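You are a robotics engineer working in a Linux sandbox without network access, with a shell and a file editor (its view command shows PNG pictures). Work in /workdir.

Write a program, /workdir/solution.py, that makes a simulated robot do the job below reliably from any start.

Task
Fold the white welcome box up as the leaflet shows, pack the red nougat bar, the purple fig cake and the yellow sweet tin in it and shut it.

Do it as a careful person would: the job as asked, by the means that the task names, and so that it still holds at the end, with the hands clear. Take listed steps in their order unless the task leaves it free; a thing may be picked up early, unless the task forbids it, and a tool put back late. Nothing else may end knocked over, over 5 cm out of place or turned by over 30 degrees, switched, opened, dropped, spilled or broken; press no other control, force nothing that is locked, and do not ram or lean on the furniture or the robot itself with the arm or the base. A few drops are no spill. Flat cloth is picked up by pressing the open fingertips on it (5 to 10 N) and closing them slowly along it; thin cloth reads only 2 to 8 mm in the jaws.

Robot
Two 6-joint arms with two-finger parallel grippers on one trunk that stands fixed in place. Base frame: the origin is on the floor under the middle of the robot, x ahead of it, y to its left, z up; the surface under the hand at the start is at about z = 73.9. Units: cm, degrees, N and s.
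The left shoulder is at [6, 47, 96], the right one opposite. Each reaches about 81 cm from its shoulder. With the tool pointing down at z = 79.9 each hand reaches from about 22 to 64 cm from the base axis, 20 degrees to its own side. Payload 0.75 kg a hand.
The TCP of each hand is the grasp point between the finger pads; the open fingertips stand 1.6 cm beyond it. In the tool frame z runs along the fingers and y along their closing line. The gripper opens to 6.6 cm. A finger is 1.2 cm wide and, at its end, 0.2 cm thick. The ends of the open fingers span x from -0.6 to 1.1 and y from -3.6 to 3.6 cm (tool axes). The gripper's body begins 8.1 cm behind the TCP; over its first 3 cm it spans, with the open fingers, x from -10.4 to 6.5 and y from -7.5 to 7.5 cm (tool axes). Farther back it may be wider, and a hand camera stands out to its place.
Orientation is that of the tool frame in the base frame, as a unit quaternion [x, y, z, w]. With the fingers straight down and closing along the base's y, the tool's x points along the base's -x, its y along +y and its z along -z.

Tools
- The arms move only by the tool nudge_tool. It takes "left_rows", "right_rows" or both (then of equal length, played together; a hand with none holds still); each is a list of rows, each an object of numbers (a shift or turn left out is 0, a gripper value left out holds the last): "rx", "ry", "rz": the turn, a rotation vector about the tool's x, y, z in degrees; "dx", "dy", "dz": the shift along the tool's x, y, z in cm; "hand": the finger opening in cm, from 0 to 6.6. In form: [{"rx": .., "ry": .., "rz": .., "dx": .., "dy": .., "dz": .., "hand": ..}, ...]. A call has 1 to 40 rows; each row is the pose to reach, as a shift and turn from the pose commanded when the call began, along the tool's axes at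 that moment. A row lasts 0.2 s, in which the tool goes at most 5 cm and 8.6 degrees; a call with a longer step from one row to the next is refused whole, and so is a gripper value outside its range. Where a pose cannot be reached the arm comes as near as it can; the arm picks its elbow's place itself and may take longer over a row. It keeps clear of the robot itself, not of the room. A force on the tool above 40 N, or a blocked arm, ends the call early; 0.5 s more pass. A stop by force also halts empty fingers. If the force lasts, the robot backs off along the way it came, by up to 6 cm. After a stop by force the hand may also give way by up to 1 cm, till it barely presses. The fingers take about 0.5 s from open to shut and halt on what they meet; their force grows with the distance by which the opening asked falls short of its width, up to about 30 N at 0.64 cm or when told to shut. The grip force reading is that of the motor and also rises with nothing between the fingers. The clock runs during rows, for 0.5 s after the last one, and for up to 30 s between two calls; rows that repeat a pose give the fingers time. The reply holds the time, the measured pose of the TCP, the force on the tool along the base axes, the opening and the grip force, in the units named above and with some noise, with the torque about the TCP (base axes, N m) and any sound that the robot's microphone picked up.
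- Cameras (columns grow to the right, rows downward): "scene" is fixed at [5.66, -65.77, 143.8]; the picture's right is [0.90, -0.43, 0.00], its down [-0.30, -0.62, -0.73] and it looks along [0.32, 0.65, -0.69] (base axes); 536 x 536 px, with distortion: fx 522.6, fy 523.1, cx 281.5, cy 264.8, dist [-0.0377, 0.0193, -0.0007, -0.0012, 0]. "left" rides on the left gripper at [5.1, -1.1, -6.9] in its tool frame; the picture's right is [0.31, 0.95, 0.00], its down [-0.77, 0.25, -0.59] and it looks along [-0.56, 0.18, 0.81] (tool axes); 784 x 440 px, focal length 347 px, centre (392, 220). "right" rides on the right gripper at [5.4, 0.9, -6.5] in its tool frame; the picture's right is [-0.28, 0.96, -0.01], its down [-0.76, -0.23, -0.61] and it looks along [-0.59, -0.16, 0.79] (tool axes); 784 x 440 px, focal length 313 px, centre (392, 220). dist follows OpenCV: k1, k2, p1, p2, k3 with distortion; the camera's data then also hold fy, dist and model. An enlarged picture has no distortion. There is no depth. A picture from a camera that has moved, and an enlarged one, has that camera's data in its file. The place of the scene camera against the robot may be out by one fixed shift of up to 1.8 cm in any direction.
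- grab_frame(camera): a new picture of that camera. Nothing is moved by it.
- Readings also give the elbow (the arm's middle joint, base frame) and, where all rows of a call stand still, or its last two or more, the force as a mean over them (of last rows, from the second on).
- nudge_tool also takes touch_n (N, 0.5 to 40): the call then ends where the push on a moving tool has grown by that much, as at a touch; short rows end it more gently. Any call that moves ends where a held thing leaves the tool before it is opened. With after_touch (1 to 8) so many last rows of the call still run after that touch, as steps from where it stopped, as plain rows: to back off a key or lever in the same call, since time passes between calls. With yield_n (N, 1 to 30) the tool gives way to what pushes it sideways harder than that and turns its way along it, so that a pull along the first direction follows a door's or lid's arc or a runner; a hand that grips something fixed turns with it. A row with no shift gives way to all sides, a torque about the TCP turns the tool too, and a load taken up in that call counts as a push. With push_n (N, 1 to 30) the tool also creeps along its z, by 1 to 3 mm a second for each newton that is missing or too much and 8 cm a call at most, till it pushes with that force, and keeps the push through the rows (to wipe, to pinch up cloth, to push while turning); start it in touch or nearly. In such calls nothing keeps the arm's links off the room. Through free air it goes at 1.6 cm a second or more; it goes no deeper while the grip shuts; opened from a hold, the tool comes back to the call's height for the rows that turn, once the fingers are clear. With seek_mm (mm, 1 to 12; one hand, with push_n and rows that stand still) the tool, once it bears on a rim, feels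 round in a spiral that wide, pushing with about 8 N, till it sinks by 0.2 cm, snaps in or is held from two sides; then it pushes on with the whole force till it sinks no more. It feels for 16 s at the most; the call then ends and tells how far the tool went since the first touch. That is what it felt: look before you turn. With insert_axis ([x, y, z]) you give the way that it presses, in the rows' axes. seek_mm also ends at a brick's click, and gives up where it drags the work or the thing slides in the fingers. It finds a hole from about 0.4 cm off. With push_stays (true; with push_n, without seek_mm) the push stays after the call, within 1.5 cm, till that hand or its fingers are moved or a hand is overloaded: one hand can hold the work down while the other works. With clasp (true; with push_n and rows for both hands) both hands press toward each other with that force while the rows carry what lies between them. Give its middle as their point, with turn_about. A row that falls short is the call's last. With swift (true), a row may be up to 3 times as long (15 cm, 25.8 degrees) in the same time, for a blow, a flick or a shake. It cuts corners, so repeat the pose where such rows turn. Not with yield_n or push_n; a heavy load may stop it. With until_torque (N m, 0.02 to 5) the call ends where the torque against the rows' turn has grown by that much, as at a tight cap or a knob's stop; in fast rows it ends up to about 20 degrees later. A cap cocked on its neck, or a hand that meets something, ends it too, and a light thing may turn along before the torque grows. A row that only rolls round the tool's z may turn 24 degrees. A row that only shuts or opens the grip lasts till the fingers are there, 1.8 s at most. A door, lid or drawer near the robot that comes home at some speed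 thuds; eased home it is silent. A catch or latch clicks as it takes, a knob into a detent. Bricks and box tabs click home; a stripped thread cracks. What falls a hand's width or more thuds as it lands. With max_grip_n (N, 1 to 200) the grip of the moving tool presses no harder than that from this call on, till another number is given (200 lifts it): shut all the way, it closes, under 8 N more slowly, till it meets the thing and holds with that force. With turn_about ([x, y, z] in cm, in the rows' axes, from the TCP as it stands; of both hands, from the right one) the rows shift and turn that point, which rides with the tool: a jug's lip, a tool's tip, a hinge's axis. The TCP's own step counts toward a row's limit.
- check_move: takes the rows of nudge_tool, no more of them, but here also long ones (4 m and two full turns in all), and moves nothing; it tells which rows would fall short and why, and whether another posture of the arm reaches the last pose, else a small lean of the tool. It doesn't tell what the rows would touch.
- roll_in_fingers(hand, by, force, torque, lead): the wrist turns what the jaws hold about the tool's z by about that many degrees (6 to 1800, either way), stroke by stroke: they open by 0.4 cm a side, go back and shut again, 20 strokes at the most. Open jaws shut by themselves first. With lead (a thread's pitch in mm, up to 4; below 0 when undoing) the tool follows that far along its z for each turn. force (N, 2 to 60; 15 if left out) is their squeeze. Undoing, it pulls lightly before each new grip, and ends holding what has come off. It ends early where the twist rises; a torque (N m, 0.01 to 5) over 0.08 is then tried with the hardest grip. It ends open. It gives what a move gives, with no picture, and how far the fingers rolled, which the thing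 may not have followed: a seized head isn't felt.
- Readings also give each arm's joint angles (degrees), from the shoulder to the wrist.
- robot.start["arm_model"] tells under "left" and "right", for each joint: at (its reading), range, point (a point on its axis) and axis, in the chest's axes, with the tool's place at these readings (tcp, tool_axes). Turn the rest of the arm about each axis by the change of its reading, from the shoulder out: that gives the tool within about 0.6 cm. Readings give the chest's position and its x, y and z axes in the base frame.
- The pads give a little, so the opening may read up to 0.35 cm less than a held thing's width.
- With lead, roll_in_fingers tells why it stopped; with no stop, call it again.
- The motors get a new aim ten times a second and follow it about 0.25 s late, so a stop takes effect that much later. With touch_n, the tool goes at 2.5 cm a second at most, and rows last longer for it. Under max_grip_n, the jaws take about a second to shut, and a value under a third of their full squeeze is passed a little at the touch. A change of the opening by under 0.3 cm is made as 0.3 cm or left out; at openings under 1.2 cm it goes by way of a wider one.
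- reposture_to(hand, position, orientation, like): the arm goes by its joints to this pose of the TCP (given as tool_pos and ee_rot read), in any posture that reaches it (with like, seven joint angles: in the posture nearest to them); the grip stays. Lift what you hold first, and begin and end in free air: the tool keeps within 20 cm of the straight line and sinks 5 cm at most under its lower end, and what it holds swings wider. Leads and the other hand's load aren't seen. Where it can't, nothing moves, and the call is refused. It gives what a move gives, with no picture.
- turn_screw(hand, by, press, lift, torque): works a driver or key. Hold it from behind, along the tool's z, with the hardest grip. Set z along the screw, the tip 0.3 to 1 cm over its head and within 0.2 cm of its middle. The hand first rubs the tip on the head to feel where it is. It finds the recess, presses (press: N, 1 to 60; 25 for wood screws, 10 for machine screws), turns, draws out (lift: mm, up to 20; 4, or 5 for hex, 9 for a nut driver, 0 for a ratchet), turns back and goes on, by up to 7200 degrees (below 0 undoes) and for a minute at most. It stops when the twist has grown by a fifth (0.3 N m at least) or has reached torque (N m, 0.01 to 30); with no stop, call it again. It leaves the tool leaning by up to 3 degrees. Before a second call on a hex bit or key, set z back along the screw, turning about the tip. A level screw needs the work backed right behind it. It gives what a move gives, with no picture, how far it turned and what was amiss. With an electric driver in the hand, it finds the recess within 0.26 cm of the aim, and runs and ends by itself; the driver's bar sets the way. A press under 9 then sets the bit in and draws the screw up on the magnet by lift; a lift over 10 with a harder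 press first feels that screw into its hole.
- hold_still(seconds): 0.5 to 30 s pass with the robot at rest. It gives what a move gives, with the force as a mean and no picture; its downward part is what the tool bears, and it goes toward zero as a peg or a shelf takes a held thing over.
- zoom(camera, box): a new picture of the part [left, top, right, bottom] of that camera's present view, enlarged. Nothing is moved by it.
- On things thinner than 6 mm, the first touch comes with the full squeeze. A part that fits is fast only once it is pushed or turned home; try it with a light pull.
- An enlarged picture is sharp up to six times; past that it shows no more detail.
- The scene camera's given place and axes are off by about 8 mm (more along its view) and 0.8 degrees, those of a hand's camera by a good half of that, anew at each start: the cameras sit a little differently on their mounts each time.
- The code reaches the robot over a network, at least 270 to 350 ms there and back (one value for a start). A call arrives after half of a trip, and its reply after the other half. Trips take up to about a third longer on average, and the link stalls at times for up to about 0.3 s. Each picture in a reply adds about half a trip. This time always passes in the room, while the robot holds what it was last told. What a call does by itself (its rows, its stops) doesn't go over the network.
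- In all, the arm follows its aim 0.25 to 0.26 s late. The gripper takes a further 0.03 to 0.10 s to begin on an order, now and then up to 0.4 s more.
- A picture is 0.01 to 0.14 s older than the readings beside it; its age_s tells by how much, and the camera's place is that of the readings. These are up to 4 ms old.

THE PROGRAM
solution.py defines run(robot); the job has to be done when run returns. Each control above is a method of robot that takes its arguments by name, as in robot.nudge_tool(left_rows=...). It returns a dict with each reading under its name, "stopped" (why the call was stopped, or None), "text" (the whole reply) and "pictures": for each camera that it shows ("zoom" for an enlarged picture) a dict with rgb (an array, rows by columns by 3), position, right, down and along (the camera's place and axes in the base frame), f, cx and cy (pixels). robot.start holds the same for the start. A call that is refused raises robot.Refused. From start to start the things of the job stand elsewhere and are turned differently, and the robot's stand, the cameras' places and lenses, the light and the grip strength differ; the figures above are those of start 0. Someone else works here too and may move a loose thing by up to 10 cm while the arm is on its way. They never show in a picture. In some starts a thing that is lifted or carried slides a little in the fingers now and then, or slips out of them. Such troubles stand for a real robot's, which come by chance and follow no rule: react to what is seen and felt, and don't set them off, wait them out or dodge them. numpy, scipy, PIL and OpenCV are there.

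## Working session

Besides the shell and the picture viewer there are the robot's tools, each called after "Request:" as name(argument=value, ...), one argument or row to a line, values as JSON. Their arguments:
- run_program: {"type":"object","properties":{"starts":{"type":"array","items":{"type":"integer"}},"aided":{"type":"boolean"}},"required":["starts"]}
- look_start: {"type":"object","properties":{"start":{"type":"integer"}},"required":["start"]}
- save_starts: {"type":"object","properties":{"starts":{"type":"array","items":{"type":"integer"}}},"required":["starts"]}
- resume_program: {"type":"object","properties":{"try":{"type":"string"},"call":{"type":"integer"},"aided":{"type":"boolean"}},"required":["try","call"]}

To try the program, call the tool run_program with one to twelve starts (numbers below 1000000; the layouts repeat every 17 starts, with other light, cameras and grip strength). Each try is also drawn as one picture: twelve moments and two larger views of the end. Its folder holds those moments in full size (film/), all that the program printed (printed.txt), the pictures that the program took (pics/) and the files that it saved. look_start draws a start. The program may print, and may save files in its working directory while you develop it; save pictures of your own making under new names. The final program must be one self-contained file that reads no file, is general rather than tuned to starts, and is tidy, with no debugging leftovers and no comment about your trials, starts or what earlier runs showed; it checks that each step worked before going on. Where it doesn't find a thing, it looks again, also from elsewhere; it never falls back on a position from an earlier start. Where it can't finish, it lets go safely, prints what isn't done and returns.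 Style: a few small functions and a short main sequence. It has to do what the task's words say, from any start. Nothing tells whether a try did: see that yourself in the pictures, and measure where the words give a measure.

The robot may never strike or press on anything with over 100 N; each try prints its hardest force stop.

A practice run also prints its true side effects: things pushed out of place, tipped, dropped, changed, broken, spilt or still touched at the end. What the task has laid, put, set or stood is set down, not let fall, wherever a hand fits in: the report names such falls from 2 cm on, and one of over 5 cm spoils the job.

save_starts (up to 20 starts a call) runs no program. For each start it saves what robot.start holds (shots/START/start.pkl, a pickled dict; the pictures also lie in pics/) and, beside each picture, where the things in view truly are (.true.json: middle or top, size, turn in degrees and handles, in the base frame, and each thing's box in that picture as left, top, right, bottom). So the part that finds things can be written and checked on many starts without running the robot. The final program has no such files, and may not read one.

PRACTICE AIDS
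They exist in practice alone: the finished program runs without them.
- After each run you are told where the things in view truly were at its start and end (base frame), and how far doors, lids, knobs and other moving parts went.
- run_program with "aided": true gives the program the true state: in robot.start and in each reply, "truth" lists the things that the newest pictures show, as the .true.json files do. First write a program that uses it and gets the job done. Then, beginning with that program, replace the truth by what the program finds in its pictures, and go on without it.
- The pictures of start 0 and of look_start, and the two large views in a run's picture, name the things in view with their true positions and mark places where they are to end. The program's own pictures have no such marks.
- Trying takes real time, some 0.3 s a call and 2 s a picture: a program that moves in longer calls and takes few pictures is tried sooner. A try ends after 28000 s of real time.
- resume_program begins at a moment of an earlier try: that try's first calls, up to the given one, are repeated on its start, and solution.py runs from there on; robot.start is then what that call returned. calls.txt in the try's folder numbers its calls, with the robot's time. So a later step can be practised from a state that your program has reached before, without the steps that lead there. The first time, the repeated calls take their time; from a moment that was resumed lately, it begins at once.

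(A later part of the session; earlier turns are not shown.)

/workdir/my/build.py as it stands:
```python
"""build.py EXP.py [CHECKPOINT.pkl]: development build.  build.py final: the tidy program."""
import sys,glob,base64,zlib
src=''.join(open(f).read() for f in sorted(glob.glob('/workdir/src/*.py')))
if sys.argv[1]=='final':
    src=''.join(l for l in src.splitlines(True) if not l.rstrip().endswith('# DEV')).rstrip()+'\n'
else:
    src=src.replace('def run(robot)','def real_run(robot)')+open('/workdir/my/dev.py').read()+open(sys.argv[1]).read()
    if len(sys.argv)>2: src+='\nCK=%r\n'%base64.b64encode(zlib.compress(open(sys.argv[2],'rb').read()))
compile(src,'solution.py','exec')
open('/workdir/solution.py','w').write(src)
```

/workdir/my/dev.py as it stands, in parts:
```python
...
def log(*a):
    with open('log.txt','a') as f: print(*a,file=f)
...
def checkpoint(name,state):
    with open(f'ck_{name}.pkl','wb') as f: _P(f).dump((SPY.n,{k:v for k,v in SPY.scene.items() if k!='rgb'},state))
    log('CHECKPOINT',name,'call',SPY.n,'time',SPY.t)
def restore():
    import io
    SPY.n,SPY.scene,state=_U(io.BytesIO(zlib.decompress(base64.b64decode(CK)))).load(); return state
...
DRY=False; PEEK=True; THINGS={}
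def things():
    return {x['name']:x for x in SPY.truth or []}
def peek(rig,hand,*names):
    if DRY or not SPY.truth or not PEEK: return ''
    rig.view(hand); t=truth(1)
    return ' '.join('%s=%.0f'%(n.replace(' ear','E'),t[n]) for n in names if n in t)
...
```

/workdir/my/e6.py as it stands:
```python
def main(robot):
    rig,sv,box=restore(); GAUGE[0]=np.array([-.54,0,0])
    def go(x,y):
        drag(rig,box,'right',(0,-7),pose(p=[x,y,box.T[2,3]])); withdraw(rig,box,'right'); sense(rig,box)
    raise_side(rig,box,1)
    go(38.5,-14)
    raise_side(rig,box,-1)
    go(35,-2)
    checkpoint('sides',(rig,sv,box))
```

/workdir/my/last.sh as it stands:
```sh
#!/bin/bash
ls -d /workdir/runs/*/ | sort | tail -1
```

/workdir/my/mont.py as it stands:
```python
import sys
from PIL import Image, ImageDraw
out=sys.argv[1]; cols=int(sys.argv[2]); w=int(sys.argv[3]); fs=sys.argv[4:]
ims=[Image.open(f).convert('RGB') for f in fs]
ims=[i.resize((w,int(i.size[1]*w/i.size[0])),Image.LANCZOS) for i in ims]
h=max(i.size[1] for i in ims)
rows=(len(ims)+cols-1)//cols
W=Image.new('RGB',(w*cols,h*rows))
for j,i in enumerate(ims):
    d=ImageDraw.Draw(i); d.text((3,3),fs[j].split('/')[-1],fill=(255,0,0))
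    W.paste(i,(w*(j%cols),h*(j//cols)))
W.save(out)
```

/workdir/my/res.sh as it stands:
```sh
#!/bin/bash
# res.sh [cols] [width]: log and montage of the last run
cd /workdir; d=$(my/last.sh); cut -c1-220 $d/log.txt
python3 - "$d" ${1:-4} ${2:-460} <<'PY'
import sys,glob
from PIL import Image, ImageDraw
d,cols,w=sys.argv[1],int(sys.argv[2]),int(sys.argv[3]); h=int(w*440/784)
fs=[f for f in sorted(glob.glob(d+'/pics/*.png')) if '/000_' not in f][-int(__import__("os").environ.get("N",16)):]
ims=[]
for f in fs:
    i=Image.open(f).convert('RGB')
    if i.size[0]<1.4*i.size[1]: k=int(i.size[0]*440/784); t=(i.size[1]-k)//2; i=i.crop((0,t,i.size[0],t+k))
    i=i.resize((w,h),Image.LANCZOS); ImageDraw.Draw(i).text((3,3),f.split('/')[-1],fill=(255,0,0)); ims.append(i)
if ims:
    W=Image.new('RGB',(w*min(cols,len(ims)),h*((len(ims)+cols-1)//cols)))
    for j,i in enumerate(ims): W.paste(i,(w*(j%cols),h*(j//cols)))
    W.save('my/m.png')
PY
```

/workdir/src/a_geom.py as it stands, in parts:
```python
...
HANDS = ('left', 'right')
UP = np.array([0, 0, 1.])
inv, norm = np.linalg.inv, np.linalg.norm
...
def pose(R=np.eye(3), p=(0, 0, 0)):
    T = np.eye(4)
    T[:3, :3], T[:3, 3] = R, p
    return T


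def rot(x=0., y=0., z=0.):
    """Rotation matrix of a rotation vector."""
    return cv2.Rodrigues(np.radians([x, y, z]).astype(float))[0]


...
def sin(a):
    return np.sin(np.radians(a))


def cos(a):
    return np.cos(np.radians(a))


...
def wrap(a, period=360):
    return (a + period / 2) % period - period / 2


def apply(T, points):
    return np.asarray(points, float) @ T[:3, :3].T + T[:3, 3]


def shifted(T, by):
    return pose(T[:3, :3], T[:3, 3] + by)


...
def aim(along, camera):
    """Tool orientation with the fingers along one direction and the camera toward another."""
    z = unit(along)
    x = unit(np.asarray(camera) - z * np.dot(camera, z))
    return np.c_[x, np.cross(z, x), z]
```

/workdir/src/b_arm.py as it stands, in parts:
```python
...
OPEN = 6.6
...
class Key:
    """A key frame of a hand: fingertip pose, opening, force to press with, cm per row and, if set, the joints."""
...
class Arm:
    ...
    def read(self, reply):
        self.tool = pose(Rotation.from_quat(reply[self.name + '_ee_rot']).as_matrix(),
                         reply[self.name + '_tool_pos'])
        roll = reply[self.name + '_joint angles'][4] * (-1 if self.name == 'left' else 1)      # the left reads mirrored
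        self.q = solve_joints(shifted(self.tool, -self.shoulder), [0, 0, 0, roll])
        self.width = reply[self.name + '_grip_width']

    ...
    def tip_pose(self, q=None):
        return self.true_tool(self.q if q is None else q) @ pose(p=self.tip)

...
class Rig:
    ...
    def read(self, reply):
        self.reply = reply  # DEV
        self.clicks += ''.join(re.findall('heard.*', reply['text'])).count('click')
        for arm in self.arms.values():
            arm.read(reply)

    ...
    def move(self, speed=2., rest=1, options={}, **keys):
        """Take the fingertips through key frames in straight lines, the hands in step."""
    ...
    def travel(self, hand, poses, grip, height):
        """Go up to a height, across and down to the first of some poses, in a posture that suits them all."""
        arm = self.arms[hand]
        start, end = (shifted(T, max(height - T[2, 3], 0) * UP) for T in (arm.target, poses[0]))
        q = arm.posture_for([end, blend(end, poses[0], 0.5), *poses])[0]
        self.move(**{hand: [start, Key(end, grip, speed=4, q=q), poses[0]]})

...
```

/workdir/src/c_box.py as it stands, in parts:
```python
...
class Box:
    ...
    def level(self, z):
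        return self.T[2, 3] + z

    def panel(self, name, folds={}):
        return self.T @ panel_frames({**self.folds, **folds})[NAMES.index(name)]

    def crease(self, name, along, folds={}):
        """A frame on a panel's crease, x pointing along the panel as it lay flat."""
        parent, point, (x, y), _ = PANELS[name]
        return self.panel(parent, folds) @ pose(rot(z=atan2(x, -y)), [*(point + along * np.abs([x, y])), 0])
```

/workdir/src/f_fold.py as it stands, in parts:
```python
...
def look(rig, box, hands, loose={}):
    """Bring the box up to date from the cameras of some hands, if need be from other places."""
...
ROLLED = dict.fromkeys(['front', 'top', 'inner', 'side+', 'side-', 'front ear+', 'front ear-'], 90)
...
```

```bash
cd /workdir && d=$(ls -d runs/050_*); awk '/^def hold_sides/,/^def roll_front/' $d/solution.py | cut -c1-200; cut -c1-200 $d/log.txt | head -20; d=$(ls -d runs/055_*); cut -c1-200 $d/log.txt | head -14; python3 my/mont.py my/m.png 3 520 runs/064_start12/pics/400_left.png runs/064_start12/pics/395_left.png runs/064_start12/pics/414_right.png $(ls runs/050*/pics/*.png | grep -v 000_ | head -3); cat my/dry.py
```

```text
def hold_sides(rig, box):
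    """Lay the right fingers across the back ears and press them down, which sets both sides upright."""
    def key(z, grip, force=0):
        return Key(box.T @ pose(aim([0, cos(42), -sin(42)], UP), [0, -4, z - 1]), grip, -force * UP)

    rig.travel('right', [key(6.3, OPEN).T], OPEN, box.level(9))
    rig.move(speed=0.3, right=[key(5.2, OPEN), key(4.7, 6.4, 1), key(4.3, 5.6, 2), key(4, 4.6, 4), key(4, 4.2, 9)])


def roll_front(rig, box):
   r tip [ 0.08 -3.3   3.93] err [0.08 0.7  0.93] F [-7.3, -2.6, 20.3] w 4.34 q [  38   35  115  -82  -38 -141]
   TRUTH #250 539s [37.4, -4.4, 73.8] -2.0 0 front=35 top=1 inner=1 side+=84 frontE+=89 backE+=97 side-=87 frontE-=89 backE-=97
CHECKPOINT held call 250 time 538.7
   TRUTH #253 551s [37.4, -4.5, 73.9] -2.0 0 front=90 top=6 inner=4 side+=84 frontE+=90 backE+=98 side-=87 frontE-=90 backE-=98
   TRUTH #255 554s [37.6, -7.0, 73.8] -4.0 0 front=90 top=8 inner=3 side+=90 frontE+=90 backE+=118 side-=92 frontE-=90 backE-=116
   TRUTH #257 557s [37.8, -7.8, 73.8] -6.0 0 front=91 top=7 inner=1 side+=90 frontE+=92 backE+=90 side-=92 frontE-=90 backE-=118
   TRUTH #259 561s [37.9, -8.0, 73.8] -6.0 0 front=68 top=45 inner=2 side+=77 frontE+=89 backE+=90 side-=92 frontE-=90 backE-=118
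   TRUTH #261 564s [37.5, -9.4, 73.8] -4.0 0 front=22 top=92 inner=2 side+=77 frontE+=89 backE+=90 side-=92 frontE-=89 backE-=122
0.34
   TRUTH #263 565s [37.2, -10.8, 73.9] -4.0 0 front=18 top=97 inner=2 side+=77 frontE+=89 backE+=90 side-=78 frontE-=88 backE-=91
   TRUTH #271 581s [34.2, -6.4, 73.8] -7.0 0 front=38 top=52 inner=1 back=2 frontE+=88 backE+=71 wing+=1 frontE-=88 backE-=90 wing-=1
CHECKPOINT front call 271 time 580.8
   TRUTH #271 581s [34.2, -6.4, 73.8] -7.0 0 front=38 top=52 inner=1 back=2 frontE+=88 backE+=71 wing+=1 frontE-=88 backE-=90 wing-=1
   !! 271 heard: click, click
   TRUTH #271 595s [37.5, -4.7, 73.8] -3.0 0 front=90 top=80 inner=99 side+=89 backE+=90 side-=89 backE-=91 wing-=1
   l tip [-0.1   8.16  5.36] err [-0.1  -0.04  0.06] F [2.0, -2.2, 13.5] w 6.53 q [-53  48  64  -4  68  37]
   TRUTH #272 596s [37.5, -4.7, 73.8] -3.0 0 front=90 top=81 inner=98 side+=89 backE+=90 side-=89 backE-=91 wing-=1
   l tip [-0.12  8.19  5.32] err [-0.12 -0.01  0.02] F [-5.0, 6.3, 14.8] w 6.54 q [-53  47  64  -4  68  37]
   TRUTH #273 598s [37.5, -4.7, 73.9] -3.0 0 front=90 top=89 inner=90 side+=89 backE+=90 side-=89 backE-=91 wing-=1
   l tip [-0.14  8.22  5.27] err [-0.14  0.02 -0.03] F [1.3, 0.0, 23.3] w 6.54 q [-53  47  65  -4  67  37]
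   TRUTH #274 600s [37.3, -4.4, 73.9] -3.0 0 front=89 top=89 inner=90 side+=89 backE+=90 side-=89 backE-=91 wing-=1
CHECKPOINT held call 277 time 607.3
   TRUTH #281 610s [32.2, -4.9, 73.9] 0.0 0 front=90 top=89 inner=91 side+=89 frontE+=90 backE+=90 wing+=1 side-=89 frontE-=90 backE-=91 wing-=1
   TRUTH #284 618s [31.8, -4.5, 75.8] 0.0 13 front=90 top=89 inner=92 back=-11 lid=-8 side+=89 frontE+=90 wing+=1 side-=89 frontE-=90
   TRUTH #286 621s [31.6, -4.7, 73.9] -2.0 0 front=90 top=89 inner=92 side+=89 frontE+=90 backE+=90 wing+=18 side-=89 frontE-=90
   TRUTH #288 627s [31.3, -4.8, 73.9] -3.0 0 front=90 top=89 inner=92 side+=89 frontE+=90 wing+=53 side-=89 frontE-=90
   r tip [-0.7  -0.81  1.6 ] err [ 1.53 -0.81  1.06] F [12.1, -4.3, 23.7] w 3.3 q [  41   22  136 -100   18   48]
"""dry.py FIRST LAST [CK]: kinematic dry run with clearances"""
import sys
exec(open('/workdir/my/env.py').read())
DRY=True
def boxes(w):
    B=[((-2.4,1.4),(-7.5,7.5),(8.9,11.3)),((-11,-2),(-3.2,3.2),(10.5,15)),((3.3,6.5),(-2.3,2.3),(7.4,11.5)),((-3,3.5),(-3.7,3.7),(11,24))]
    for s in np.arange(0,9,1.):
        for k in (-1,1): B.append(((-min(.55+.42*(s+.5),3.2),.55+.19*min(s+.5,5)),tuple(sorted((k*w/2,k*(w/2+min(.15+.445*(s+.5),2.7))))),(s,s+1)))
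    B=np.array(B,float); B[:,2]=-B[:,2,::-1]; return B
def pts(B): return np.concatenate([np.stack(np.meshgrid(*[np.linspace(a,b,2+int((b-a)/1.5)) for a,b in bb]),-1).reshape(-1,3) for bb in B])
def sdf(B,P):
    d=np.maximum(B[None,:,:,0]-P[:,None],P[:,None]-B[None,:,:,1]); return (norm(np.maximum(d,0),axis=2)+np.minimum(d.max(2),0)).min(1)
G=np.mgrid[-14:14:.5,-35:20:.5].reshape(2,-1).T+.01
PP={n:np.r_[np.c_[G[within_outline(PANELS[n][3],G)],np.zeros(within_outline(PANELS[n][3],G).sum())],EDGE_POINT[EDGE_PANEL==NAMES.index(n)]] for n in NAMES}
def links(a,q):
    p=chain(q)[1]+a.shoulder; return np.r_[np.linspace(p[1],p[2],10),np.linspace(p[2],p[3],12)]
Q={h:[] for h in HANDS}; BOX=[None]; TOT=[0]
_aim=Arm.aim_at
def aim_at(s,q,push,trim=0): Q[s.name].append(q); return _aim(s,q,push,trim)
Arm.aim_at=aim_at
def send(rig,rows,options={}):
    import inspect
    fr=[f for f in inspect.stack()[2:] if f.function not in('<module>','main','w','repeat','stroke')]
    box=next((f.frame.f_locals['box'] for f in inspect.stack() if isinstance(f.frame.f_locals.get('box'),Box)),None)
    n=len(next(iter(rows.values()))); TOT[0]+=n*.2+.9
    m=dict(ball=99,hands=99,table=99,plat=99,leaf=99,body=99,fing=99); who={}
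    for i in range(n):
        S={}
        for h,a in rig.arms.items():
            q=Q[h][i] if h in rows else a.goal; w=rows[h][i][1] if h in rows else a.grip
            T=a.tip_pose(q); B=boxes(max(w,0)); S[h]=(T,B,apply(T,pts(B)),links(a,q))
        (T1,B1,P1,L1),(T2,B2,P2,L2)=S.values()
        m['hands']=min(m['hands'],sdf(B1,apply(inv(T1),P2)).min(),sdf(B1,apply(inv(T1),L2)).min()-3.3,sdf(B2,apply(inv(T2),L1)).min()-3.3,norm(L1[:,None]-L2,axis=2).min()-6.6)
        for h in rows:
            T,B,P,L=S[h]; z0=box.T[2,3] if box else 74
            m['table']=min(m['table'],apply(T,pts(B[:4]))[:,2].min()-z0,L[:,2].min()-3.3-z0)
            m['plat']=min(m['plat'],np.maximum(P[:,0]-16.8,P[:,2]-87).min(),np.maximum(L[12:,0]-16,L[12:,2]-84).min()-3.3)
            A=np.r_[P,L+[3.3,0,0]]; m['leaf']=min(m['leaf'],np.max([50+(A[:,2]-z0)*.36-A[:,0],A[:,2]-z0-27,A[:,1]-12],0).min())
            m['ball']=min(m['ball'],np.max([46.5-P[:,0],6-P[:,1],P[:,2]-z0-7],0).min())
            if box:
                F=panel_frames(box.folds)
                for j,nm in enumerate(NAMES):
                    X=apply(inv(T)@box.T@F[j],PP[nm])
                    for k,bb in (('body',B[:4]),('fing',B[4:])):
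                        d=sdf(bb,X).min()
                        if k=='body': d=min(d,norm(apply(inv(T),L)[:,None]-X[::5],axis=2).min()-3.3)
                        if d<m[k]: m[k]=d; who[k]=nm
    o=' '.join(f"{k}={v:.1f}{who.get(k,'')}" for k,v in m.items() if v<(LIM if k!='fing' else .6 if fr and fr[0].function=='travel' else -99))
    for h in rows:
        a=rig.arms[h]; q=np.array(Q[h]); r=min(a.room(x) for x in q); pm=abs(q[:,4]).min()
        if r<8: o+=f' {h} room={r:.0f} {np.round(min(q,key=a.room))}'
        if pm<15: o+=f' {h} pitch={pm:.0f}'
        if '-q' in sys.argv: print(h,np.round(q[::3]).astype(int).tolist())
        a.q=a.goal; a.grip=rows[h][-1][1]; a.width=max(a.grip,.2); Q[h].clear()
    if o or '-v' in sys.argv: print('>'.join(f.function for f in fr[::-1]),''.join(h[0] for h in rows),n,o,[np.round(rig.arms[h].q).astype(int).tolist() for h in rows] if '-v' in sys.argv else '')
LIM=2.2
Rig.send=send; Rig.view=lambda s,c:None
log=lambda *a:print(*a) if 'STOP' in a[0] else None
def after(name,f):
    g=globals()[name]
    def w(rig,box,*a,**k):
        r=g(rig,box,*a,**k); f(rig,box,*a); return r
    globals()[name]=w
track=lambda *a:True; likeliest=lambda *a:{}
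_place=place
def place(rig,box,x,y):
    global track
    def track(*a): box.T=pose(p=[x,y,box.level(0)]); return True
    _place(rig,box,x,y); track=lambda *a:True
after('prise',lambda r,b,n,*a:b.folds.update({n:23 if 'ear' in n else b.folds[n]+18 if 'side' in n else 36}))
after('overfold',lambda r,b,n,al,L,f,top,*a:b.folds.update({n:{115:56,135:64,140:67,150:77}.get(top,95)},**({'back ear'+n[-1]:5} if 'side' in n else {})))
after('tuck_ear',lambda r,b,h,n:b.folds.update({n:89}))
after('reach_under_front',lambda r,b:b.folds.update(front=35))
after('roll_front',lambda r,b:b.folds.update(ROLLED))
after('press_tabs',lambda r,b:setattr(r,'clicks',2))
after('leave_side',lambda r,b,h,*a:h=='left' and b.folds.update(back=max(35,b.folds['back'])))
rig=loadck(sys.argv[3] if len(sys.argv)>3 and sys.argv[3][0]!='-' else 'runs/063_start0/ck_cal.pkl')[0]; rig.clicks=0
first,last=map(int,sys.argv[1:3])
if first==0:
    Survey.add=lambda *a:True; find_fingertips=lambda v,b,a:a.tip
    for x,y in ((30,-1),(47,-24),(34,-10)):
        sv=Survey(rig); sv.moved_to(pose(p=[x,y,74])); print('tour',x,y); stand_by(rig,'left')
        for h in ('right','left'): sv.tour(h,9 if x==34 else 4)
    for l in LOOKOUTS: view_from(rig,'left',*l,74)
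box=Box(pose(p=[34,-10,74]))
for h in HANDS: stand_by(rig,h)
AT={s:pose(rot(z=30*i),[30+7*i,32,73.85]) for i,s in enumerate(SWEETS)}
find_sweet=lambda v,s,*a:AT[s]
def _moved(rig,sweet,at,goals): AT[sweet]=goals[0]
after('move_sweet',_moved)
for i in range(1,last+1):
    if i<first:
        box.folds.update([{'side+':77,'side-':77},{n:89 for n in NAMES if 'ear' in n},ROLLED,{'wing+':95,'wing-':95,'flap':56},{'back':35},{}][i-1]); box.T=pose(p=[37,-1,74] if i>4 else [35,-10,74])
    else: print('--',STEPS[i-1][0],round(TOT[0])); STEPS[i-1][1](rig,box)
print('time',TOT)
```

View /workdir/my/m.png

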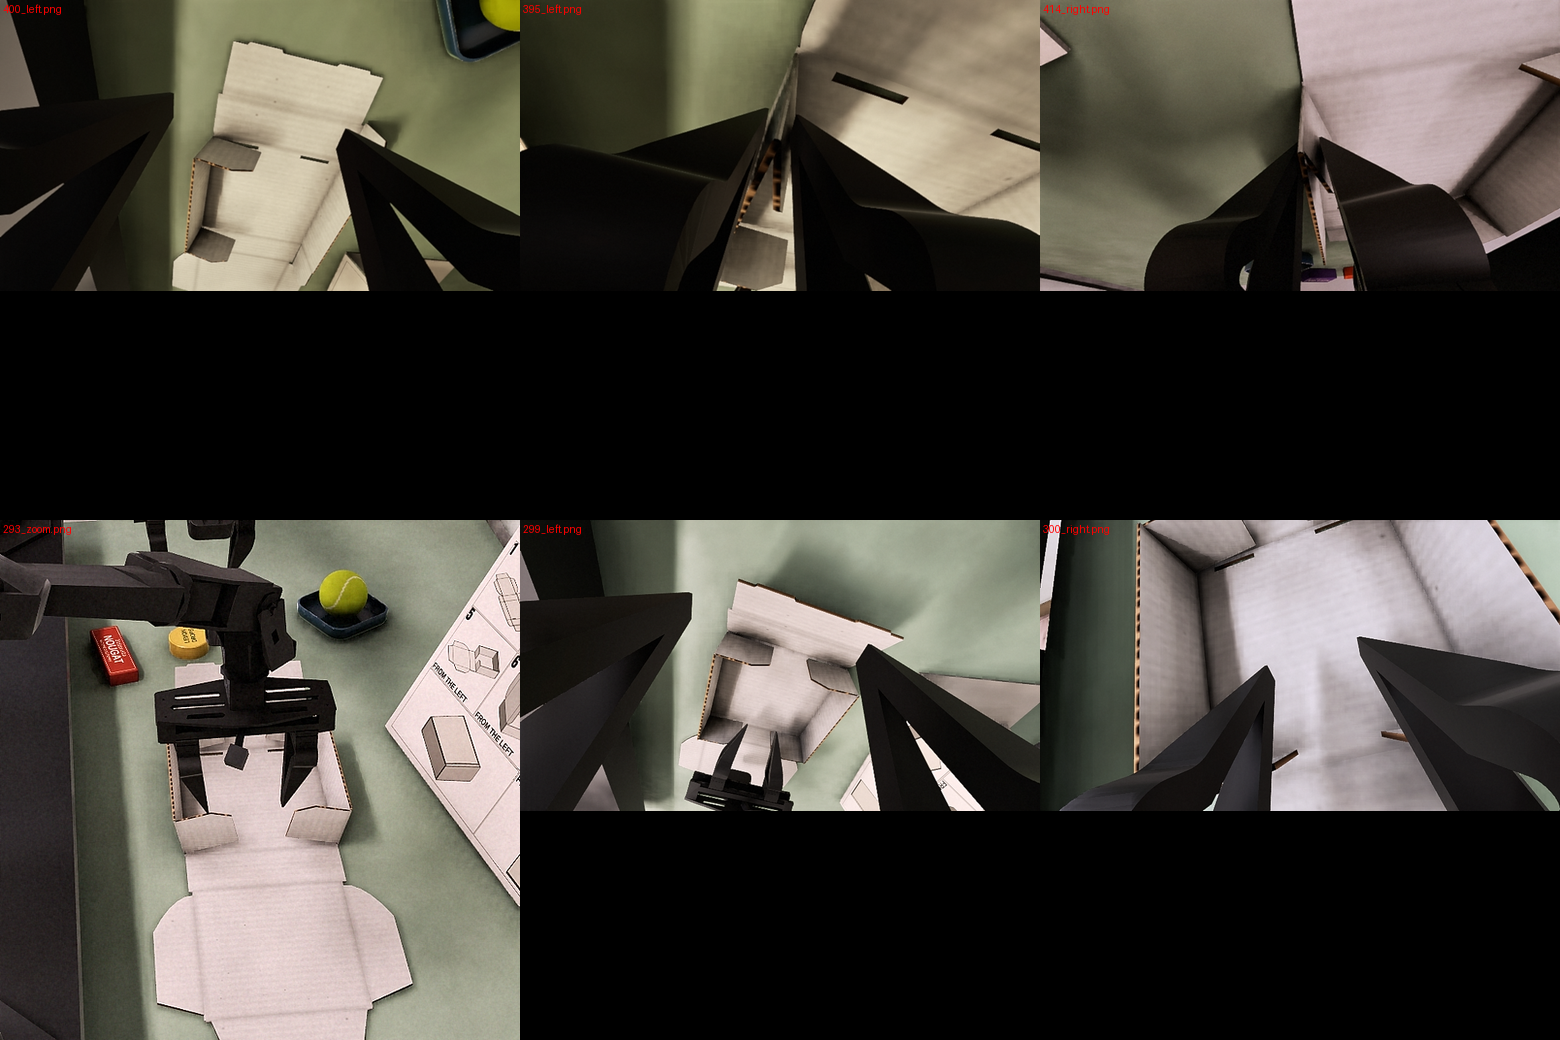

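```bash
cd /workdir && cat > my/e5.py <<'E'
def st(rig,box,tag=''):
    if DRY: return
    o=[]
    for h,a in rig.arms.items(): o+=[h[0],(inv(box.T)@(a.tip_pose()-a.target))[:3,3],np.round(rig.reply[h+'_contact_force']),a.width]
    p=peek(rig,'left',*ROLLED,'back ear+','back ear-'); b=things().get('white welcome box',{})
    log(tag,p,b.get('centre'),wrap(b.get('yaw',180)-180),*o)
def on_inner(box, front, over, tilt, x=1, along=17.6, force=0, shut=False):
    top=min(0.9*over,86)
    def place(front): return inv(box.T) @ box.panel('inner', {'front': front, 'top': top, 'inner': over-top})
    tip = apply(place(front), [x, along, -0.2])
    width = 0 if shut else max((9 - apply(place(90), [x, along, -0.2])[1]) / cos(tilt), 0)
    R = aim([0, -sin(tilt), -cos(tilt)], [-1, 0, 0])
    return Key(box.T @ pose(R, tip + width / 2 * np.array([0, cos(tilt), -sin(tilt)])), width, force * (box.T @ place(front))[:3, 2])
def stage1(rig, box):
    hold = box.T @ pose(aim([0, 0.25, -1], [0, -1, 0]), [-8.3, -1, 2])
    C, R = box.crease('front', -5), rot(y=45) @ aim(-UP, [0, 1, 0])
    def under(a, radius=8.8): return C @ pose(R, rot(y=-a) @ [radius, 0, 0])
    rig.travel('left', [under(2.5, 13), under(3), under(95)], 0, box.level(9))
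    rig.travel('right', [hold], 4, box.level(9))
    rig.move(speed=1, right=[Key(hold, 0)] * 4 + [shifted(hold, 4.5 * UP)])
    rig.move(speed=1, left=[under(3, 9.7), under(15, 9), under(25)], right=[shifted(hold, 4.5 * UP)] * 2 + [hold])
    def both(keys,**k): rig.move(left=keys,right=[Key(hold,0,-k.push*[1,1,0]-5*UP) for k in keys],**k)
    both([on_inner(box,a,0,45,-5,force=2,shut=True) for a in (35,50,65,80,90)]); st(rig,box,'up')
    for a in (15,30,45,60,75):
        both([on_inner(box,90,a,45,-5,force=5,shut=True)],speed=1); st(rig,box,a)
    both([on_inner(box,f,a,45,-5,shut=True) for f,a in ((90,50),(75,40),(55,35),(40,30))]); st(rig,box,'back')
    rig.move(left=shifted(rig.arms['left'].target,5*UP),right=[Key(hold, 4)] * 3)
def hold_sides(rig, box):
    def key(z, grip, force=0):
        return Key(box.T @ pose(aim([0, cos(40), -sin(40)], UP), [0, -2.6, z]), grip, -force * UP)
    rig.travel('right', [key(5.5, OPEN).T], OPEN, box.level(9))
    for k in (key(4.4, OPEN, 2), key(4.2, 6.1, 5), key(3.9, 5.4, 8), key(3.6, 4.8, 12)):
        rig.move(speed=0.3, right=k); st(rig,box,'hold')
def main(robot):
    rig,box=restore()
    place(rig, box, 35, -11)
    stage1(rig,box)
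    look(rig,box,HANDS,{'front':(0,90),'top':(0,90),'inner':(0,90)})
    place(rig, box, 35, -7)
    checkpoint('hook',(rig,box))
    hold_sides(rig,box)
    checkpoint('held',(rig,box))
E
python3 my/build.py my/e5.py runs/064_start12/ck_2.pkl
```

```text
(no output)
```

Request:
resume_program(
  try="064_start12",
  call=378,
  aided=true,
)

```text
start 12: the program ran to its end; ended at 966 s after 48 calls; force stops 1, the hardest at 40 N; side effects: gift right back ear is still touched; gift left back ear is still touched; picture: runs/065_start12/film.png
truly, at the start (base frame, cm): white welcome box middle [32.3, -22.4, 73.5], turned -161.0 degrees; red nougat bar middle [23.7, 2.5, 74.3], turned 150.0 degrees; white welcome box inside top [32.3, -22.6, 73.6], turned -161.0 degrees; purple fig cake middle [34.0, 11.5, 74.3], turned 117.0 degrees; yellow sweet tin middle [47.8, -2.0, 74.3], turned -72.0 degrees; box leaflet middle [63.9, -41.5, 86.6], turned -84.0 degrees; white welcome box left back ear middle [46.1, -29.5, 73.5], turned to 0.0 degrees (shut 90.0, open 0.0); white welcome box left lid wing middle [48.7, -40.3, 73.5], turned to 0.0 degrees (shut 90.0, open 0.0); white welcome box back wall middle [36.0, -33.1, 73.5], turned to -0.0 degrees (shut 90.0, open 0.0); white welcome box lid middle [39.4, -43.2, 73.5], turned to 0.0 degrees (shut 90.0, open 0.0); tennis ball middle [49.9, 16.0, 77.0], turned 43.0 degrees; white welcome box left side middle [42.4, -18.9, 73.5], turned to -0.0 degrees (shut 90.0, open 0.0); white welcome box inner wall middle [26.8, -6.4, 73.5], turned to -0.0 degrees (shut 90.0, open 0.0); white welcome box left front ear middle [38.7, -8.3, 73.5], turned to -0.0 degrees (shut 90.0, open 0.0); white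 welcome box wall top middle [27.7, -9.1, 73.5], turned to -0.0 degrees (shut 90.0, open 0.0); blue trinket dish middle [49.9, 16.0, 74.3], turned -137.0 degrees
truly, at the end (base frame, cm): white welcome box middle [34.5, -7.0, 73.5], turned -179.0 degrees; white welcome box inside top [34.5, -7.2, 73.6], turned -179.0 degrees; white welcome box right back ear middle [29.3, -15.9, 76.1], turned to 82.3 degrees (shut 90.0, open 0.0); white welcome box left back ear middle [40.2, -15.2, 76.3], turned to 90.4 degrees (shut 90.0, open 0.0); white welcome box back wall middle [34.7, -18.3, 73.5], turned to 0.0 degrees (shut 90.0, open 0.0); white welcome box right side middle [26.3, -7.2, 76.1], turned to 87.8 degrees (shut 90.0, open 0.0); white welcome box left side middle [42.9, -6.9, 76.0], turned to 85.6 degrees (shut 90.0, open 0.0); white welcome box inner wall middle [34.3, 5.2, 80.6], turned to 9.7 degrees (shut 90.0, open 0.0); white welcome box right front ear middle [29.0, 1.2, 76.2], turned to 89.2 degrees (shut 90.0, open 0.0); white welcome box left front ear middle [39.8, 1.4, 76.3], turned to 89.5 degrees (shut 90.0, open 0.0); white welcome box wall top middle [34.3, 5.0, 77.7], turned to 27.4 degrees (shut 90.0, open 0.0); white welcome box front wall middle [34.3, 3.3, 75.5], turned to 50.0 degrees (shut 90.0, open 0.0); white welcome box lid middle [34.9, -29.0, 73.5], turned to -0.0 degrees (shut 90.0, open 0.0); white welcome box right lid wing middle [25.3, -29.5, 73.5], turned to 1.1 degrees (shut 90.0, open 0.0); white welcome box left lid wing middle [44.6, -29.1, 73.5], turned to 1.3 degrees (shut 90.0, open 0.0); tennis ball middle [49.9, 16.0, 77.0], turned 43.0 degrees
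truly, parts that move: white welcome box left back ear turns from 90 (shut) to 0 (open) degrees: 0 at the start, -16.5 to 162.8 on the way, 90.4 at the end; white welcome box left lid wing turns from 90 (shut) to 0 (open) degrees: 0 at the start, 0 to 1.4 on the way, 1.3 at the end; white welcome box back wall turns from 90 (shut) to 0 (open) degrees: -0 at the start, -1.9 to 1.7 on the way, 0 at the end; white welcome box lid turns from 90 (shut) to 0 (open) degrees: 0 at the start, -0.8 to 0.1 on the way, -0 at the end; white welcome box left side turns from 90 (shut) to 0 (open) degrees: -0 at the start, -2.3 to 141.7 on the way, 85.6 at the end; white welcome box inner wall turns from 90 (shut) to 0 (open) degrees: -0 at the start, -0.1 to 24.3 on the way, 9.7 at the end; white welcome box left front ear turns from 90 (shut) to 0 (open) degrees: -0 at the start, -14.5 to 165 on the way, 89.5 at the end; white welcome box wall top turns from 90 (shut) to 0 (open) degrees: -0 at the start, -0 to 56.8 on the way, 27.4 at the end
```

```bash
cd /workdir && N=12 my/res.sh 4 400
```

```text
~drag 35 -11
  see #384 0.84 [ 34.74 -11.04] 0.5 err [ 0.8 -0.1] 
up front=88 top=6 inner=5 side+=78 side-=90 frontE+=90 frontE-=90 backE+=90 backE-=89 [33.7, -10.9, 73.5] 1.0 l [-0.37 -0.15 -0.63] [-4.  9.  3.] 0.0 r [-0.02 -0.08 -0.08] [ 2. -0.  7.] 0.19
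15 front=91 top=12 inner=10 side+=78 side-=90 frontE+=92 frontE-=94 backE+=90 backE-=89 [33.7, -10.9, 73.5] 0.0 l [-0.49 -0.19 -0.54] [-4. 10.  4.] 0.0 r [ 0.02 -0.04 -0.07] [ 1. -5.  7.] 0.19
30 front=91 top=24 inner=13 side+=78 side-=90 frontE+=95 frontE-=107 backE+=90 backE-=89 [33.8, -10.9, 73.5] 0.0 l [-0.36 -0.05 -0.6 ] [-4. 10.  5.] 0.0 r [ 0.03  0.01 -0.07] [ 2. -3.  8.] 0.19
45 front=91 top=39 inner=16 side+=79 side-=90 frontE+=98 frontE-=112 backE+=90 backE-=89 [33.8, -10.9, 73.5] 0.0 l [-0.35 -0.   -0.68] [-4. 12.  9.] 0.0 r [ 0.05  0.01 -0.08] [ 1. -3.  8.] 0.19
60 front=91 top=49 inner=24 side+=81 side-=90 frontE+=101 frontE-=115 backE+=90 backE-=89 [33.8, -10.9, 73.5] 0.0 l [-0.32  0.1  -0.76] [-5. 10.  7.] 0.0 r [ 0.05  0.02 -0.08] [ 1. -3.  7.] 0.19
75 front=91 top=57 inner=23 side+=82 side-=90 frontE+=103 frontE-=106 backE+=90 backE-=89 [33.8, -11.0, 73.5] 0.0 l [ 0.13  0.09 -0.22] [-7. 16. 14.] 0.0 r [ 0.17 -0.08 -0.11] [ 2. -1.  8.] 0.19
back front=52 top=28 inner=10 side+=78 side-=90 frontE+=90 frontE-=89 backE+=90 backE-=89 [33.8, -11.0, 73.5] 0.0 l [-0.22 -0.01 -0.63] [ 6. -7. -7.] 0.0 r [ 0.14 -0.1  -0.1 ] [0. 0. 7.] 0.19
  see #409 0.78 [ 34.7  -11.18] -0.0 err [ 0.9 -0.1] front=53 top=20/28 inner=14/10
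~drag 35 -7
  see #415 0.82 [34.99 -7.07] 0.8 err [ 0.8 -0.1] top=20/27
CHECKPOINT hook call 415 time 948.6
hold front=50 top=27 inner=10 side+=78 side-=81 frontE+=90 frontE-=89 backE+=90 backE-=89 [34.2, -7.0, 73.5] 1.0 l [-0.03 -0.05 -0.54] [-6.  8. -1.] 6.6 r [-0.01 -0.18 -0.11] [-5. -4.  6.] 6.59
hold front=50 top=27 inner=10 side+=80 side-=82 frontE+=90 frontE-=89 backE+=92 backE-=89 [34.2, -7.0, 73.5] 1.0 l [-0.03 -0.05 -0.53] [-6.  7. -2.] 6.6 r [-0.06 -0.03 -0.08] [-6. -5. 11.] 6.03
hold front=50 top=27 inner=10 side+=84 side-=84 frontE+=90 frontE-=89 backE+=91 backE-=83 [34.5, -7.1, 73.5] 1.0 l [-0.03 -0.05 -0.53] [-5.  8. -1.] 6.6 r [-0.14 -0.13 -0.14] [-6. -4. 11.] 5.36
hold front=50 top=27 inner=10 side+=86 side-=88 frontE+=90 frontE-=89 backE+=90 backE-=82 [34.5, -7.1, 73.5] 1.0 l [-0.03 -0.05 -0.53] [-5.  7. -0.] 6.6 r [-0.09 -0.13 -0.1 ] [-8. -3. 16.] 4.57
CHECKPOINT held call 426 time 965.7
```

```bash
cd /workdir && python3 - <<'E'
s=open('my/e5.py').read()
s=s[:s.index('def main')]+'''def main(robot):
    rig,box=restore()
    def key(z, grip, force=0):
        return Key(box.T @ pose(aim([0, cos(40), -sin(40)], UP), [0, -2.5, z]), grip, -force * UP)
    for k in (key(3.4, 4.3, 13), key(3.1, 3.9, 15)):
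        rig.move(speed=0.3, right=k); st(rig,box,'hold')
    def astride(y, z, grip, force=0):
        return Key(box.T @ pose(aim(-UP, [-1, 0, 0]), [0, y, z]), grip, -force * UP)
    low,hook=40,37
    up=[on_inner(box,a,hook,35,0) for a in np.linspace(low,90,5)]
    rig.travel('left', [on_inner(box,low-5,hook-10,35,0,21).T]+[k.T for k in up]+[astride(8,1,0).T], 3, box.level(12))
    rig.move(speed=1,left=up); st(rig,box,'up')
    for r in ((50,60,70),(80,90,100),(110,120),(130,140),(150,160),(168,176)):
        rig.move(speed=1,left=[on_inner(box,90,a,min(35, 0.6 * (176 - a)),0,force=min(3,(176 - a) / 25)) for a in r]); st(rig,box,r[-1])
    checkpoint('down',(rig,box))
    rig.move(speed=0.4, left=[astride(7.8, 2, 2.5)] * 3 + [astride(7.8, 0.8, 2.5)] * 2); st(rig,box,'deep')
    rig.move(speed=0.4, left=[astride(8.2, 0.9, 0.3)] * 6); st(rig,box,'squeezed')
    checkpoint('sq',(rig,box))
    for f in (8,14,20):
        rig.move(speed=.4,rest=8,left=astride(8.2,.7,.5,f)); st(rig,box,f)
'''
open('my/e6.py','w').write(s)
E
python3 my/build.py my/e6.py runs/065_start12/ck_held.pkl
```

```text
(no output)
```

Request:
resume_program(
  try="065_start12",
  call=426,
  aided=true,
)

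```text
start 12: the program ran to its end; ended at 1010 s after 31 calls; force stops 0; side effects: gift front is still touched; gift inner is still touched; picture: runs/066_start12/film.png
truly, at the start (base frame, cm): white welcome box middle [32.3, -22.4, 73.5], turned -161.0 degrees; red nougat bar middle [23.7, 2.5, 74.3], turned 150.0 degrees; white welcome box inside top [32.3, -22.6, 73.6], turned -161.0 degrees; purple fig cake middle [34.0, 11.5, 74.3], turned 117.0 degrees; yellow sweet tin middle [47.8, -2.0, 74.3], turned -72.0 degrees; box leaflet middle [63.9, -41.5, 86.6], turned -84.0 degrees; white welcome box left back ear middle [46.1, -29.5, 73.5], turned to 0.0 degrees (shut 90.0, open 0.0); white welcome box left lid wing middle [48.7, -40.3, 73.5], turned to 0.0 degrees (shut 90.0, open 0.0); white welcome box back wall middle [36.0, -33.1, 73.5], turned to -0.0 degrees (shut 90.0, open 0.0); white welcome box lid middle [39.4, -43.2, 73.5], turned to 0.0 degrees (shut 90.0, open 0.0); tennis ball middle [49.9, 16.0, 77.0], turned 43.0 degrees; white welcome box left side middle [42.4, -18.9, 73.5], turned to -0.0 degrees (shut 90.0, open 0.0); white welcome box inner wall middle [26.8, -6.4, 73.5], turned to -0.0 degrees (shut 90.0, open 0.0); white welcome box left front ear middle [38.7, -8.3, 73.5], turned to -0.0 degrees (shut 90.0, open 0.0); white welcome box wall top middle [27.7, -9.1, 73.5], turned to -0.0 degrees (shut 90.0, open 0.0); blue trinket dish middle [49.9, 16.0, 74.3], turned -137.0 degrees
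truly, at the end (base frame, cm): white welcome box middle [34.7, -7.1, 73.5], turned -179.0 degrees; white welcome box inside top [34.7, -7.3, 73.6], turned -179.0 degrees; white welcome box inner wall middle [34.6, 0.6, 76.3], turned to 100.6 degrees (shut 90.0, open 0.0); white welcome box front wall middle [34.6, 1.6, 76.1], turned to 89.6 degrees (shut 90.0, open 0.0); white welcome box wall top middle [34.6, 1.3, 78.7], turned to 72.0 degrees (shut 90.0, open 0.0); white welcome box right front ear middle [29.3, 1.2, 76.1], turned to 90.1 degrees (shut 90.0, open 0.0); white welcome box right back ear middle [29.3, -16.2, 76.1], turned to 75.8 degrees (shut 90.0, open 0.0); white welcome box left back ear middle [40.2, -15.5, 76.1], turned to 86.2 degrees (shut 90.0, open 0.0); white welcome box back wall middle [34.8, -18.3, 73.5], turned to 0.0 degrees (shut 90.0, open 0.0); white welcome box right side middle [26.5, -7.2, 76.1], turned to 88.2 degrees (shut 90.0, open 0.0); white welcome box left side middle [42.9, -7.0, 76.1], turned to 88.2 degrees (shut 90.0, open 0.0); white welcome box lid middle [34.9, -29.0, 73.5], turned to -0.0 degrees (shut 90.0, open 0.0); white welcome box right lid wing middle [25.3, -29.5, 73.5], turned to 1.1 degrees (shut 90.0, open 0.0); white welcome box left lid wing middle [44.6, -29.2, 73.5], turned to 1.3 degrees (shut 90.0, open 0.0); tennis ball middle [49.9, 16.0, 77.0], turned 43.0 degrees; blue trinket dish middle [49.9, 16.0, 74.3], turned -137.0 degrees
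truly, parts that move: white welcome box left back ear turns from 90 (shut) to 0 (open) degrees: 0 at the start, 0 to 92.7 on the way, 86.2 at the end; white welcome box left lid wing turns from 90 (shut) to 0 (open) degrees: 0 at the start, 0 to 1.3 on the way, 1.3 at the end; white welcome box back wall turns from 90 (shut) to 0 (open) degrees: -0 at the start, -0.1 to 2.2 on the way, 0 at the end; white welcome box lid turns from 90 (shut) to 0 (open) degrees: 0 at the start, 0 to 0.1 on the way, -0 at the end; white welcome box left side turns from 90 (shut) to 0 (open) degrees: -0 at the start, -0 to 90.8 on the way, 88.2 at the end; white welcome box inner wall turns from 90 (shut) to 0 (open) degrees: -0 at the start, -0 to 100.6 on the way, 100.6 at the end; white welcome box left front ear turns from 90 (shut) to 0 (open) degrees: -0 at the start, -0 to 102.7 on the way, 90.1 at the end; white welcome box wall top turns from 90 (shut) to 0 (open) degrees: -0 at the start, -0 to 97.4 on the way, 72 at the end
```

```bash
cd /workdir && N=12 my/res.sh 4 400
```

```text
hold front=50 top=27 inner=10 side+=90 side-=92 frontE+=90 frontE-=89 backE+=90 backE-=80 [34.6, -7.0, 73.5] 1.0 l [-0.01 -0.04 -0.53] [-6.  7. -0.] 6.6 r [-0.12 -0.23 -0.22] [-8. -5. 18.] 4.09
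hold front=50 top=27 inner=10 side+=91 side-=92 frontE+=90 frontE-=89 backE+=92 backE-=83 [34.6, -7.0, 73.5] 1.0 l [-0.01 -0.04 -0.53] [-6.  7. -1.] 6.6 r [-0.11 -0.03 -0.03] [-7. -5. 23.] 3.77
up front=90 top=31 inner=10 side+=91 side-=92 frontE+=90 frontE-=90 backE+=92 backE-=83 [34.7, -7.0, 73.5] 1.0 l [ 0.09  0.34 -0.7 ] [-6.  8.  2.] 2.99 r [-0.03 -0.   -0.  ] [-6. -4. 21.] 3.8
70 front=90 top=58 inner=20 side+=90 side-=92 frontE+=90 frontE-=90 backE+=92 backE-=83 [34.7, -7.0, 73.5] 1.0 l [ 0.08  0.07 -0.54] [-4.  5.  6.] 4.75 r [-0.02  0.01 -0.  ] [-5. -3. 21.] 3.81
100 front=90 top=70 inner=39 side+=90 side-=92 frontE+=90 frontE-=90 backE+=92 backE-=83 [34.7, -7.0, 73.5] 1.0 l [ 0.07  0.1  -0.44] [-4.  7.  9.] 5.09 r [0.   0.01 0.01] [-6. -3. 24.] 3.83
120 front=90 top=80 inner=45 side+=90 side-=92 frontE+=90 frontE-=90 backE+=92 backE-=83 [34.7, -7.0, 73.5] 1.0 l [ 0.09  0.08 -0.45] [-5.  5.  9.] 4.73 r [-0.01  0.04  0.02] [-7. -3. 23.] 3.86
140 front=89 top=94 inner=46 side+=90 side-=92 frontE+=90 frontE-=90 backE+=92 backE-=84 [34.7, -7.0, 73.5] 1.0 l [ 0.08 -0.01 -0.39] [-6.  6.  4.] 3.48 r [ 0.    0.05 -0.  ] [-6. -3. 21.] 3.85
   !! 443 stopped in row 5 (left hand): the held thing left the tool; the commanded pose is now the measured one
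160 front=89 top=97 inner=60 side+=91 side-=92 frontE+=90 frontE-=90 backE+=93 backE-=83 [34.7, -7.0, 73.5] 1.0 l [ 0.1  -0.03 -0.48] [ 0. -1. -0.] 2.3 r [-0.07  0.11  0.01] [0. 0. 1.] 3.98
176 front=89 top=96 inner=64 side+=91 side-=92 frontE+=90 frontE-=90 backE+=90 backE-=83 [34.8, -6.9, 73.8] 1.0 l [ 0.15 -0.26  0.32] [-8. 10.  5.] 2.05 r [-0.06  0.12  0.01] [ 1.  1. -1.] 4.0
CHECKPOINT down call 447 time 993.5
deep front=89 top=96 inner=63 side+=90 side-=90 frontE+=90 frontE-=90 backE+=87 backE-=76 [34.8, -7.1, 73.5] 0.0 l [ 0.26 -0.1   0.35] [-4.  8.  7.] 2.41 r [-0.06  0.12  0.02] [ 1.  0. -0.] 4.0
squeezed front=89 top=83 inner=83 side+=89 side-=89 frontE+=90 frontE-=90 backE+=87 backE-=76 [34.7, -7.1, 73.6] 1.0 l [ 0.15 -0.26  0.42] [  9. -14.  -4.] 1.88 r [-0.05  0.12  0.02] [ 0.  1. -2.] 4.0
CHECKPOINT sq call 451 time 999.6
8 front=89 top=81 inner=85 side+=89 side-=89 frontE+=90 frontE-=90 backE+=86 backE-=76 [34.7, -7.1, 73.5] 1.0 l [ 0.12 -0.17  0.45] [-1.  2. 13.] 1.82 r [-0.07  0.12  0.02] [ 1.  0. -1.] 4.0
14 front=90 top=75 inner=94 side+=88 side-=88 frontE+=90 frontE-=90 backE+=86 backE-=76 [34.7, -7.1, 73.5] 1.0 l [ 0.14 -0.13  0.45] [-1.  1. 17.] 1.62 r [-0.07  0.12  0.02] [ 1.  0. -1.] 4.0
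20 front=90 top=72 inner=100 side+=88 side-=88 frontE+=90 frontE-=90 backE+=86 backE-=76 [34.7, -7.1, 73.5] 1.0 l [ 0.16 -0.01  0.45] [-1.  3. 26.] 1.38 r [-0.07  0.12  0.02] [ 1.  1. -1.] 4.0
```

```bash
cd /workdir && grep -v -e '^~survey' -e '^~  sweet' -e '^~grip' runs/064_start12/log.txt | head -84 | tail -68 | cut -c1-170
```

```text
~drag 34 -10
  see #98 0.99 [ 33.25 -10.79] 13.9 err [0.8 0. ] 
~drag 34 -10
  see #104 0.99 [ 33.15 -10.61] 13.9 err [0.9 0.1] 
~drag 34 -10
  see #110 1.00 [ 33.25 -10.5 ] 13.8 err [0.8 0.1] 
tip right [-0.43 -0.12  0.3 ] [-0.1  -0.44  0.09  0.39]
tip left [-0.04 -0.77  0.01] [-0.11  0.55  0.12 -0.59]
resid left 9 [0.14 0.08 0.11 0.58] [-0.71  0.58 -0.31  3.9  -2.07  0.88]
resid right 9 [0.17 0.1  0.09 0.5 ] [ 0.13 -0.03  0.15 -1.73 -1.58  0.63]
~feel left 0.13
~feel left 0.0
~feel left 0.0
~feel right 0.19
~feel right 0.01
~feel right 0.0
CHECKPOINT 0 call 175 time 384.1
~drag 33.5 -14
  see #181 1.00 [ 32.7  -14.64] 9.7 err [ 0.9 -0.1] 
~drag 33.5 -14
  see #187 1.00 [ 32.7  -14.51] 9.5 err [ 0.9 -0.2] 
~drag 33.5 -14
  see #193 1.00 [ 32.9  -14.21] 9.2 err [ 0.8 -0.2] 
~drag 33.5 -14
  see #199 1.00 [ 32.89 -14.18] 9.1 err [ 0.9 -0.2] 
   !! 204 stopped in row 16 (right hand): the force on the tool passed its limit at 40 N (the readings are from after the stop); the commanded pose is now the measured on
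   !! STOPPED 
    prise(rig, box, ear, sign * 10.9, 5.66, sign, 14, 0.25 * sign)
    ~~~~~^^^^^^^^^^^^^^^^^^^^^^^^^^^^^^^^^^^^^^^^^^^^^^^^^^^^^^^^^
  File "solutio Stopped('stopped in row 16 (right hand): the force on the tool passed its limit at 40 N (t
  see #211 0.99 [30.7  -9.04] 1.9 err [ 0.7 -0.1] side+=1 backE+=25
~drag 33.5 -14
  see #217 1.00 [ 33.38 -13.7 ] 0.1 err [ 0.9 -0.2] 
prise side+ [-0.13  0.19 -0.09] w 4.51 7.6 side+=46
  see #225 0.97 [ 32.39 -13.93] -0.2 err [ 0.8 -0.2] side+=21 backE+=26
~drag 33.5 -14
  see #231 0.99 [ 33.7  -13.78] -0.4 err [ 0.8 -0.2] 
prise side+ [-0.12  0.06 -0.09] w 4.27 6.6 side+=74
  see #239 0.96 [ 32.66 -14.01] -1.0 err [ 0.8 -0.2] side+=38 backE+=26
~drag 34.2 -15.5
  see #245 0.96 [ 34.19 -15.22] -1.3 err [ 0.8 -0.2] 
over side+ 135 side+=122 1.02 [5.4, 1.4, 20.2]
  see #252 0.94 [ 32.29 -15.38] 0.3 err [ 0.9 -0.3] side+=66 backE+=12
~drag 34.2 -15.5
  see #258 0.95 [ 34.16 -15.24] -0.2 err [ 0.9 -0.2] 
over side+ 150 side+=142 2.12 [2.3, -3.8, 17.7]
  see #265 0.95 [ 33.56 -15.25] 0.5 err [ 0.9 -0.2] side+=78 backE+=-3
~drag 37.5 -14
  see #271 0.98 [ 37.3  -13.67] -0.4 err [ 0.8 -0.2] 
prise back ear- [-0.07 -0.06 -0.12] w 5.62 4.3 backE-=54
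  see #281 0.96 [ 37.27 -13.29] -0.9 err [ 0.9 -0.2] side-=-1 backE-=24
prise side- [ 0.01 -0.02  0.01] w 5.07 7.5 side-=57
  see #289 0.96 [ 38.11 -13.49] -3.0 err [ 0.8 -0.1] side-=27 backE-=25
prise side- [-0.1   0.08  0.  ] w 4.01 3.3 side-=95
  see #297 0.91 [ 39.19 -13.39] -3.1 err [ 0.8 -0.2] side-=48 backE-=25
~drag 37.0 -15.5
  see #303 0.87 [ 37.   -15.39] -2.4 err [ 0.8 -0.2] 
over side- 135 side-=135 1.51 [-12.5, -12.2, 23.6]
  see #310 0.89 [ 37.73 -15.45] -3.1 err [ 0.8 -0.1] side-=73 backE-=10
   !! 313 stopped in row 22 (right hand): the held thing left the tool; the commanded pose is now the measured one
over side- 150 side-=143 2.15 [-4.9, -3.6, 24.5]
  see #318 0.84 [ 38.4  -15.45] -3.4 err [ 0.8 -0.1] side-=81 frontE-=0/-7 backE-=-4
CHECKPOINT 1 call 318 time 722.0
~drag 37 -13
  see #324 0.87 [ 37.22 -12.92] -1.2 err [ 0.8 -0.1] frontE-=0/-7
tuck back ear- backE-=162 1.04 0.2
  see #336 0.73 [ 37.31 -12.59] -0.6 err [0.9 0. ] frontE-=0/-7 backE-=92/89
tuck front ear- frontE-=162 1.04 0.2
```

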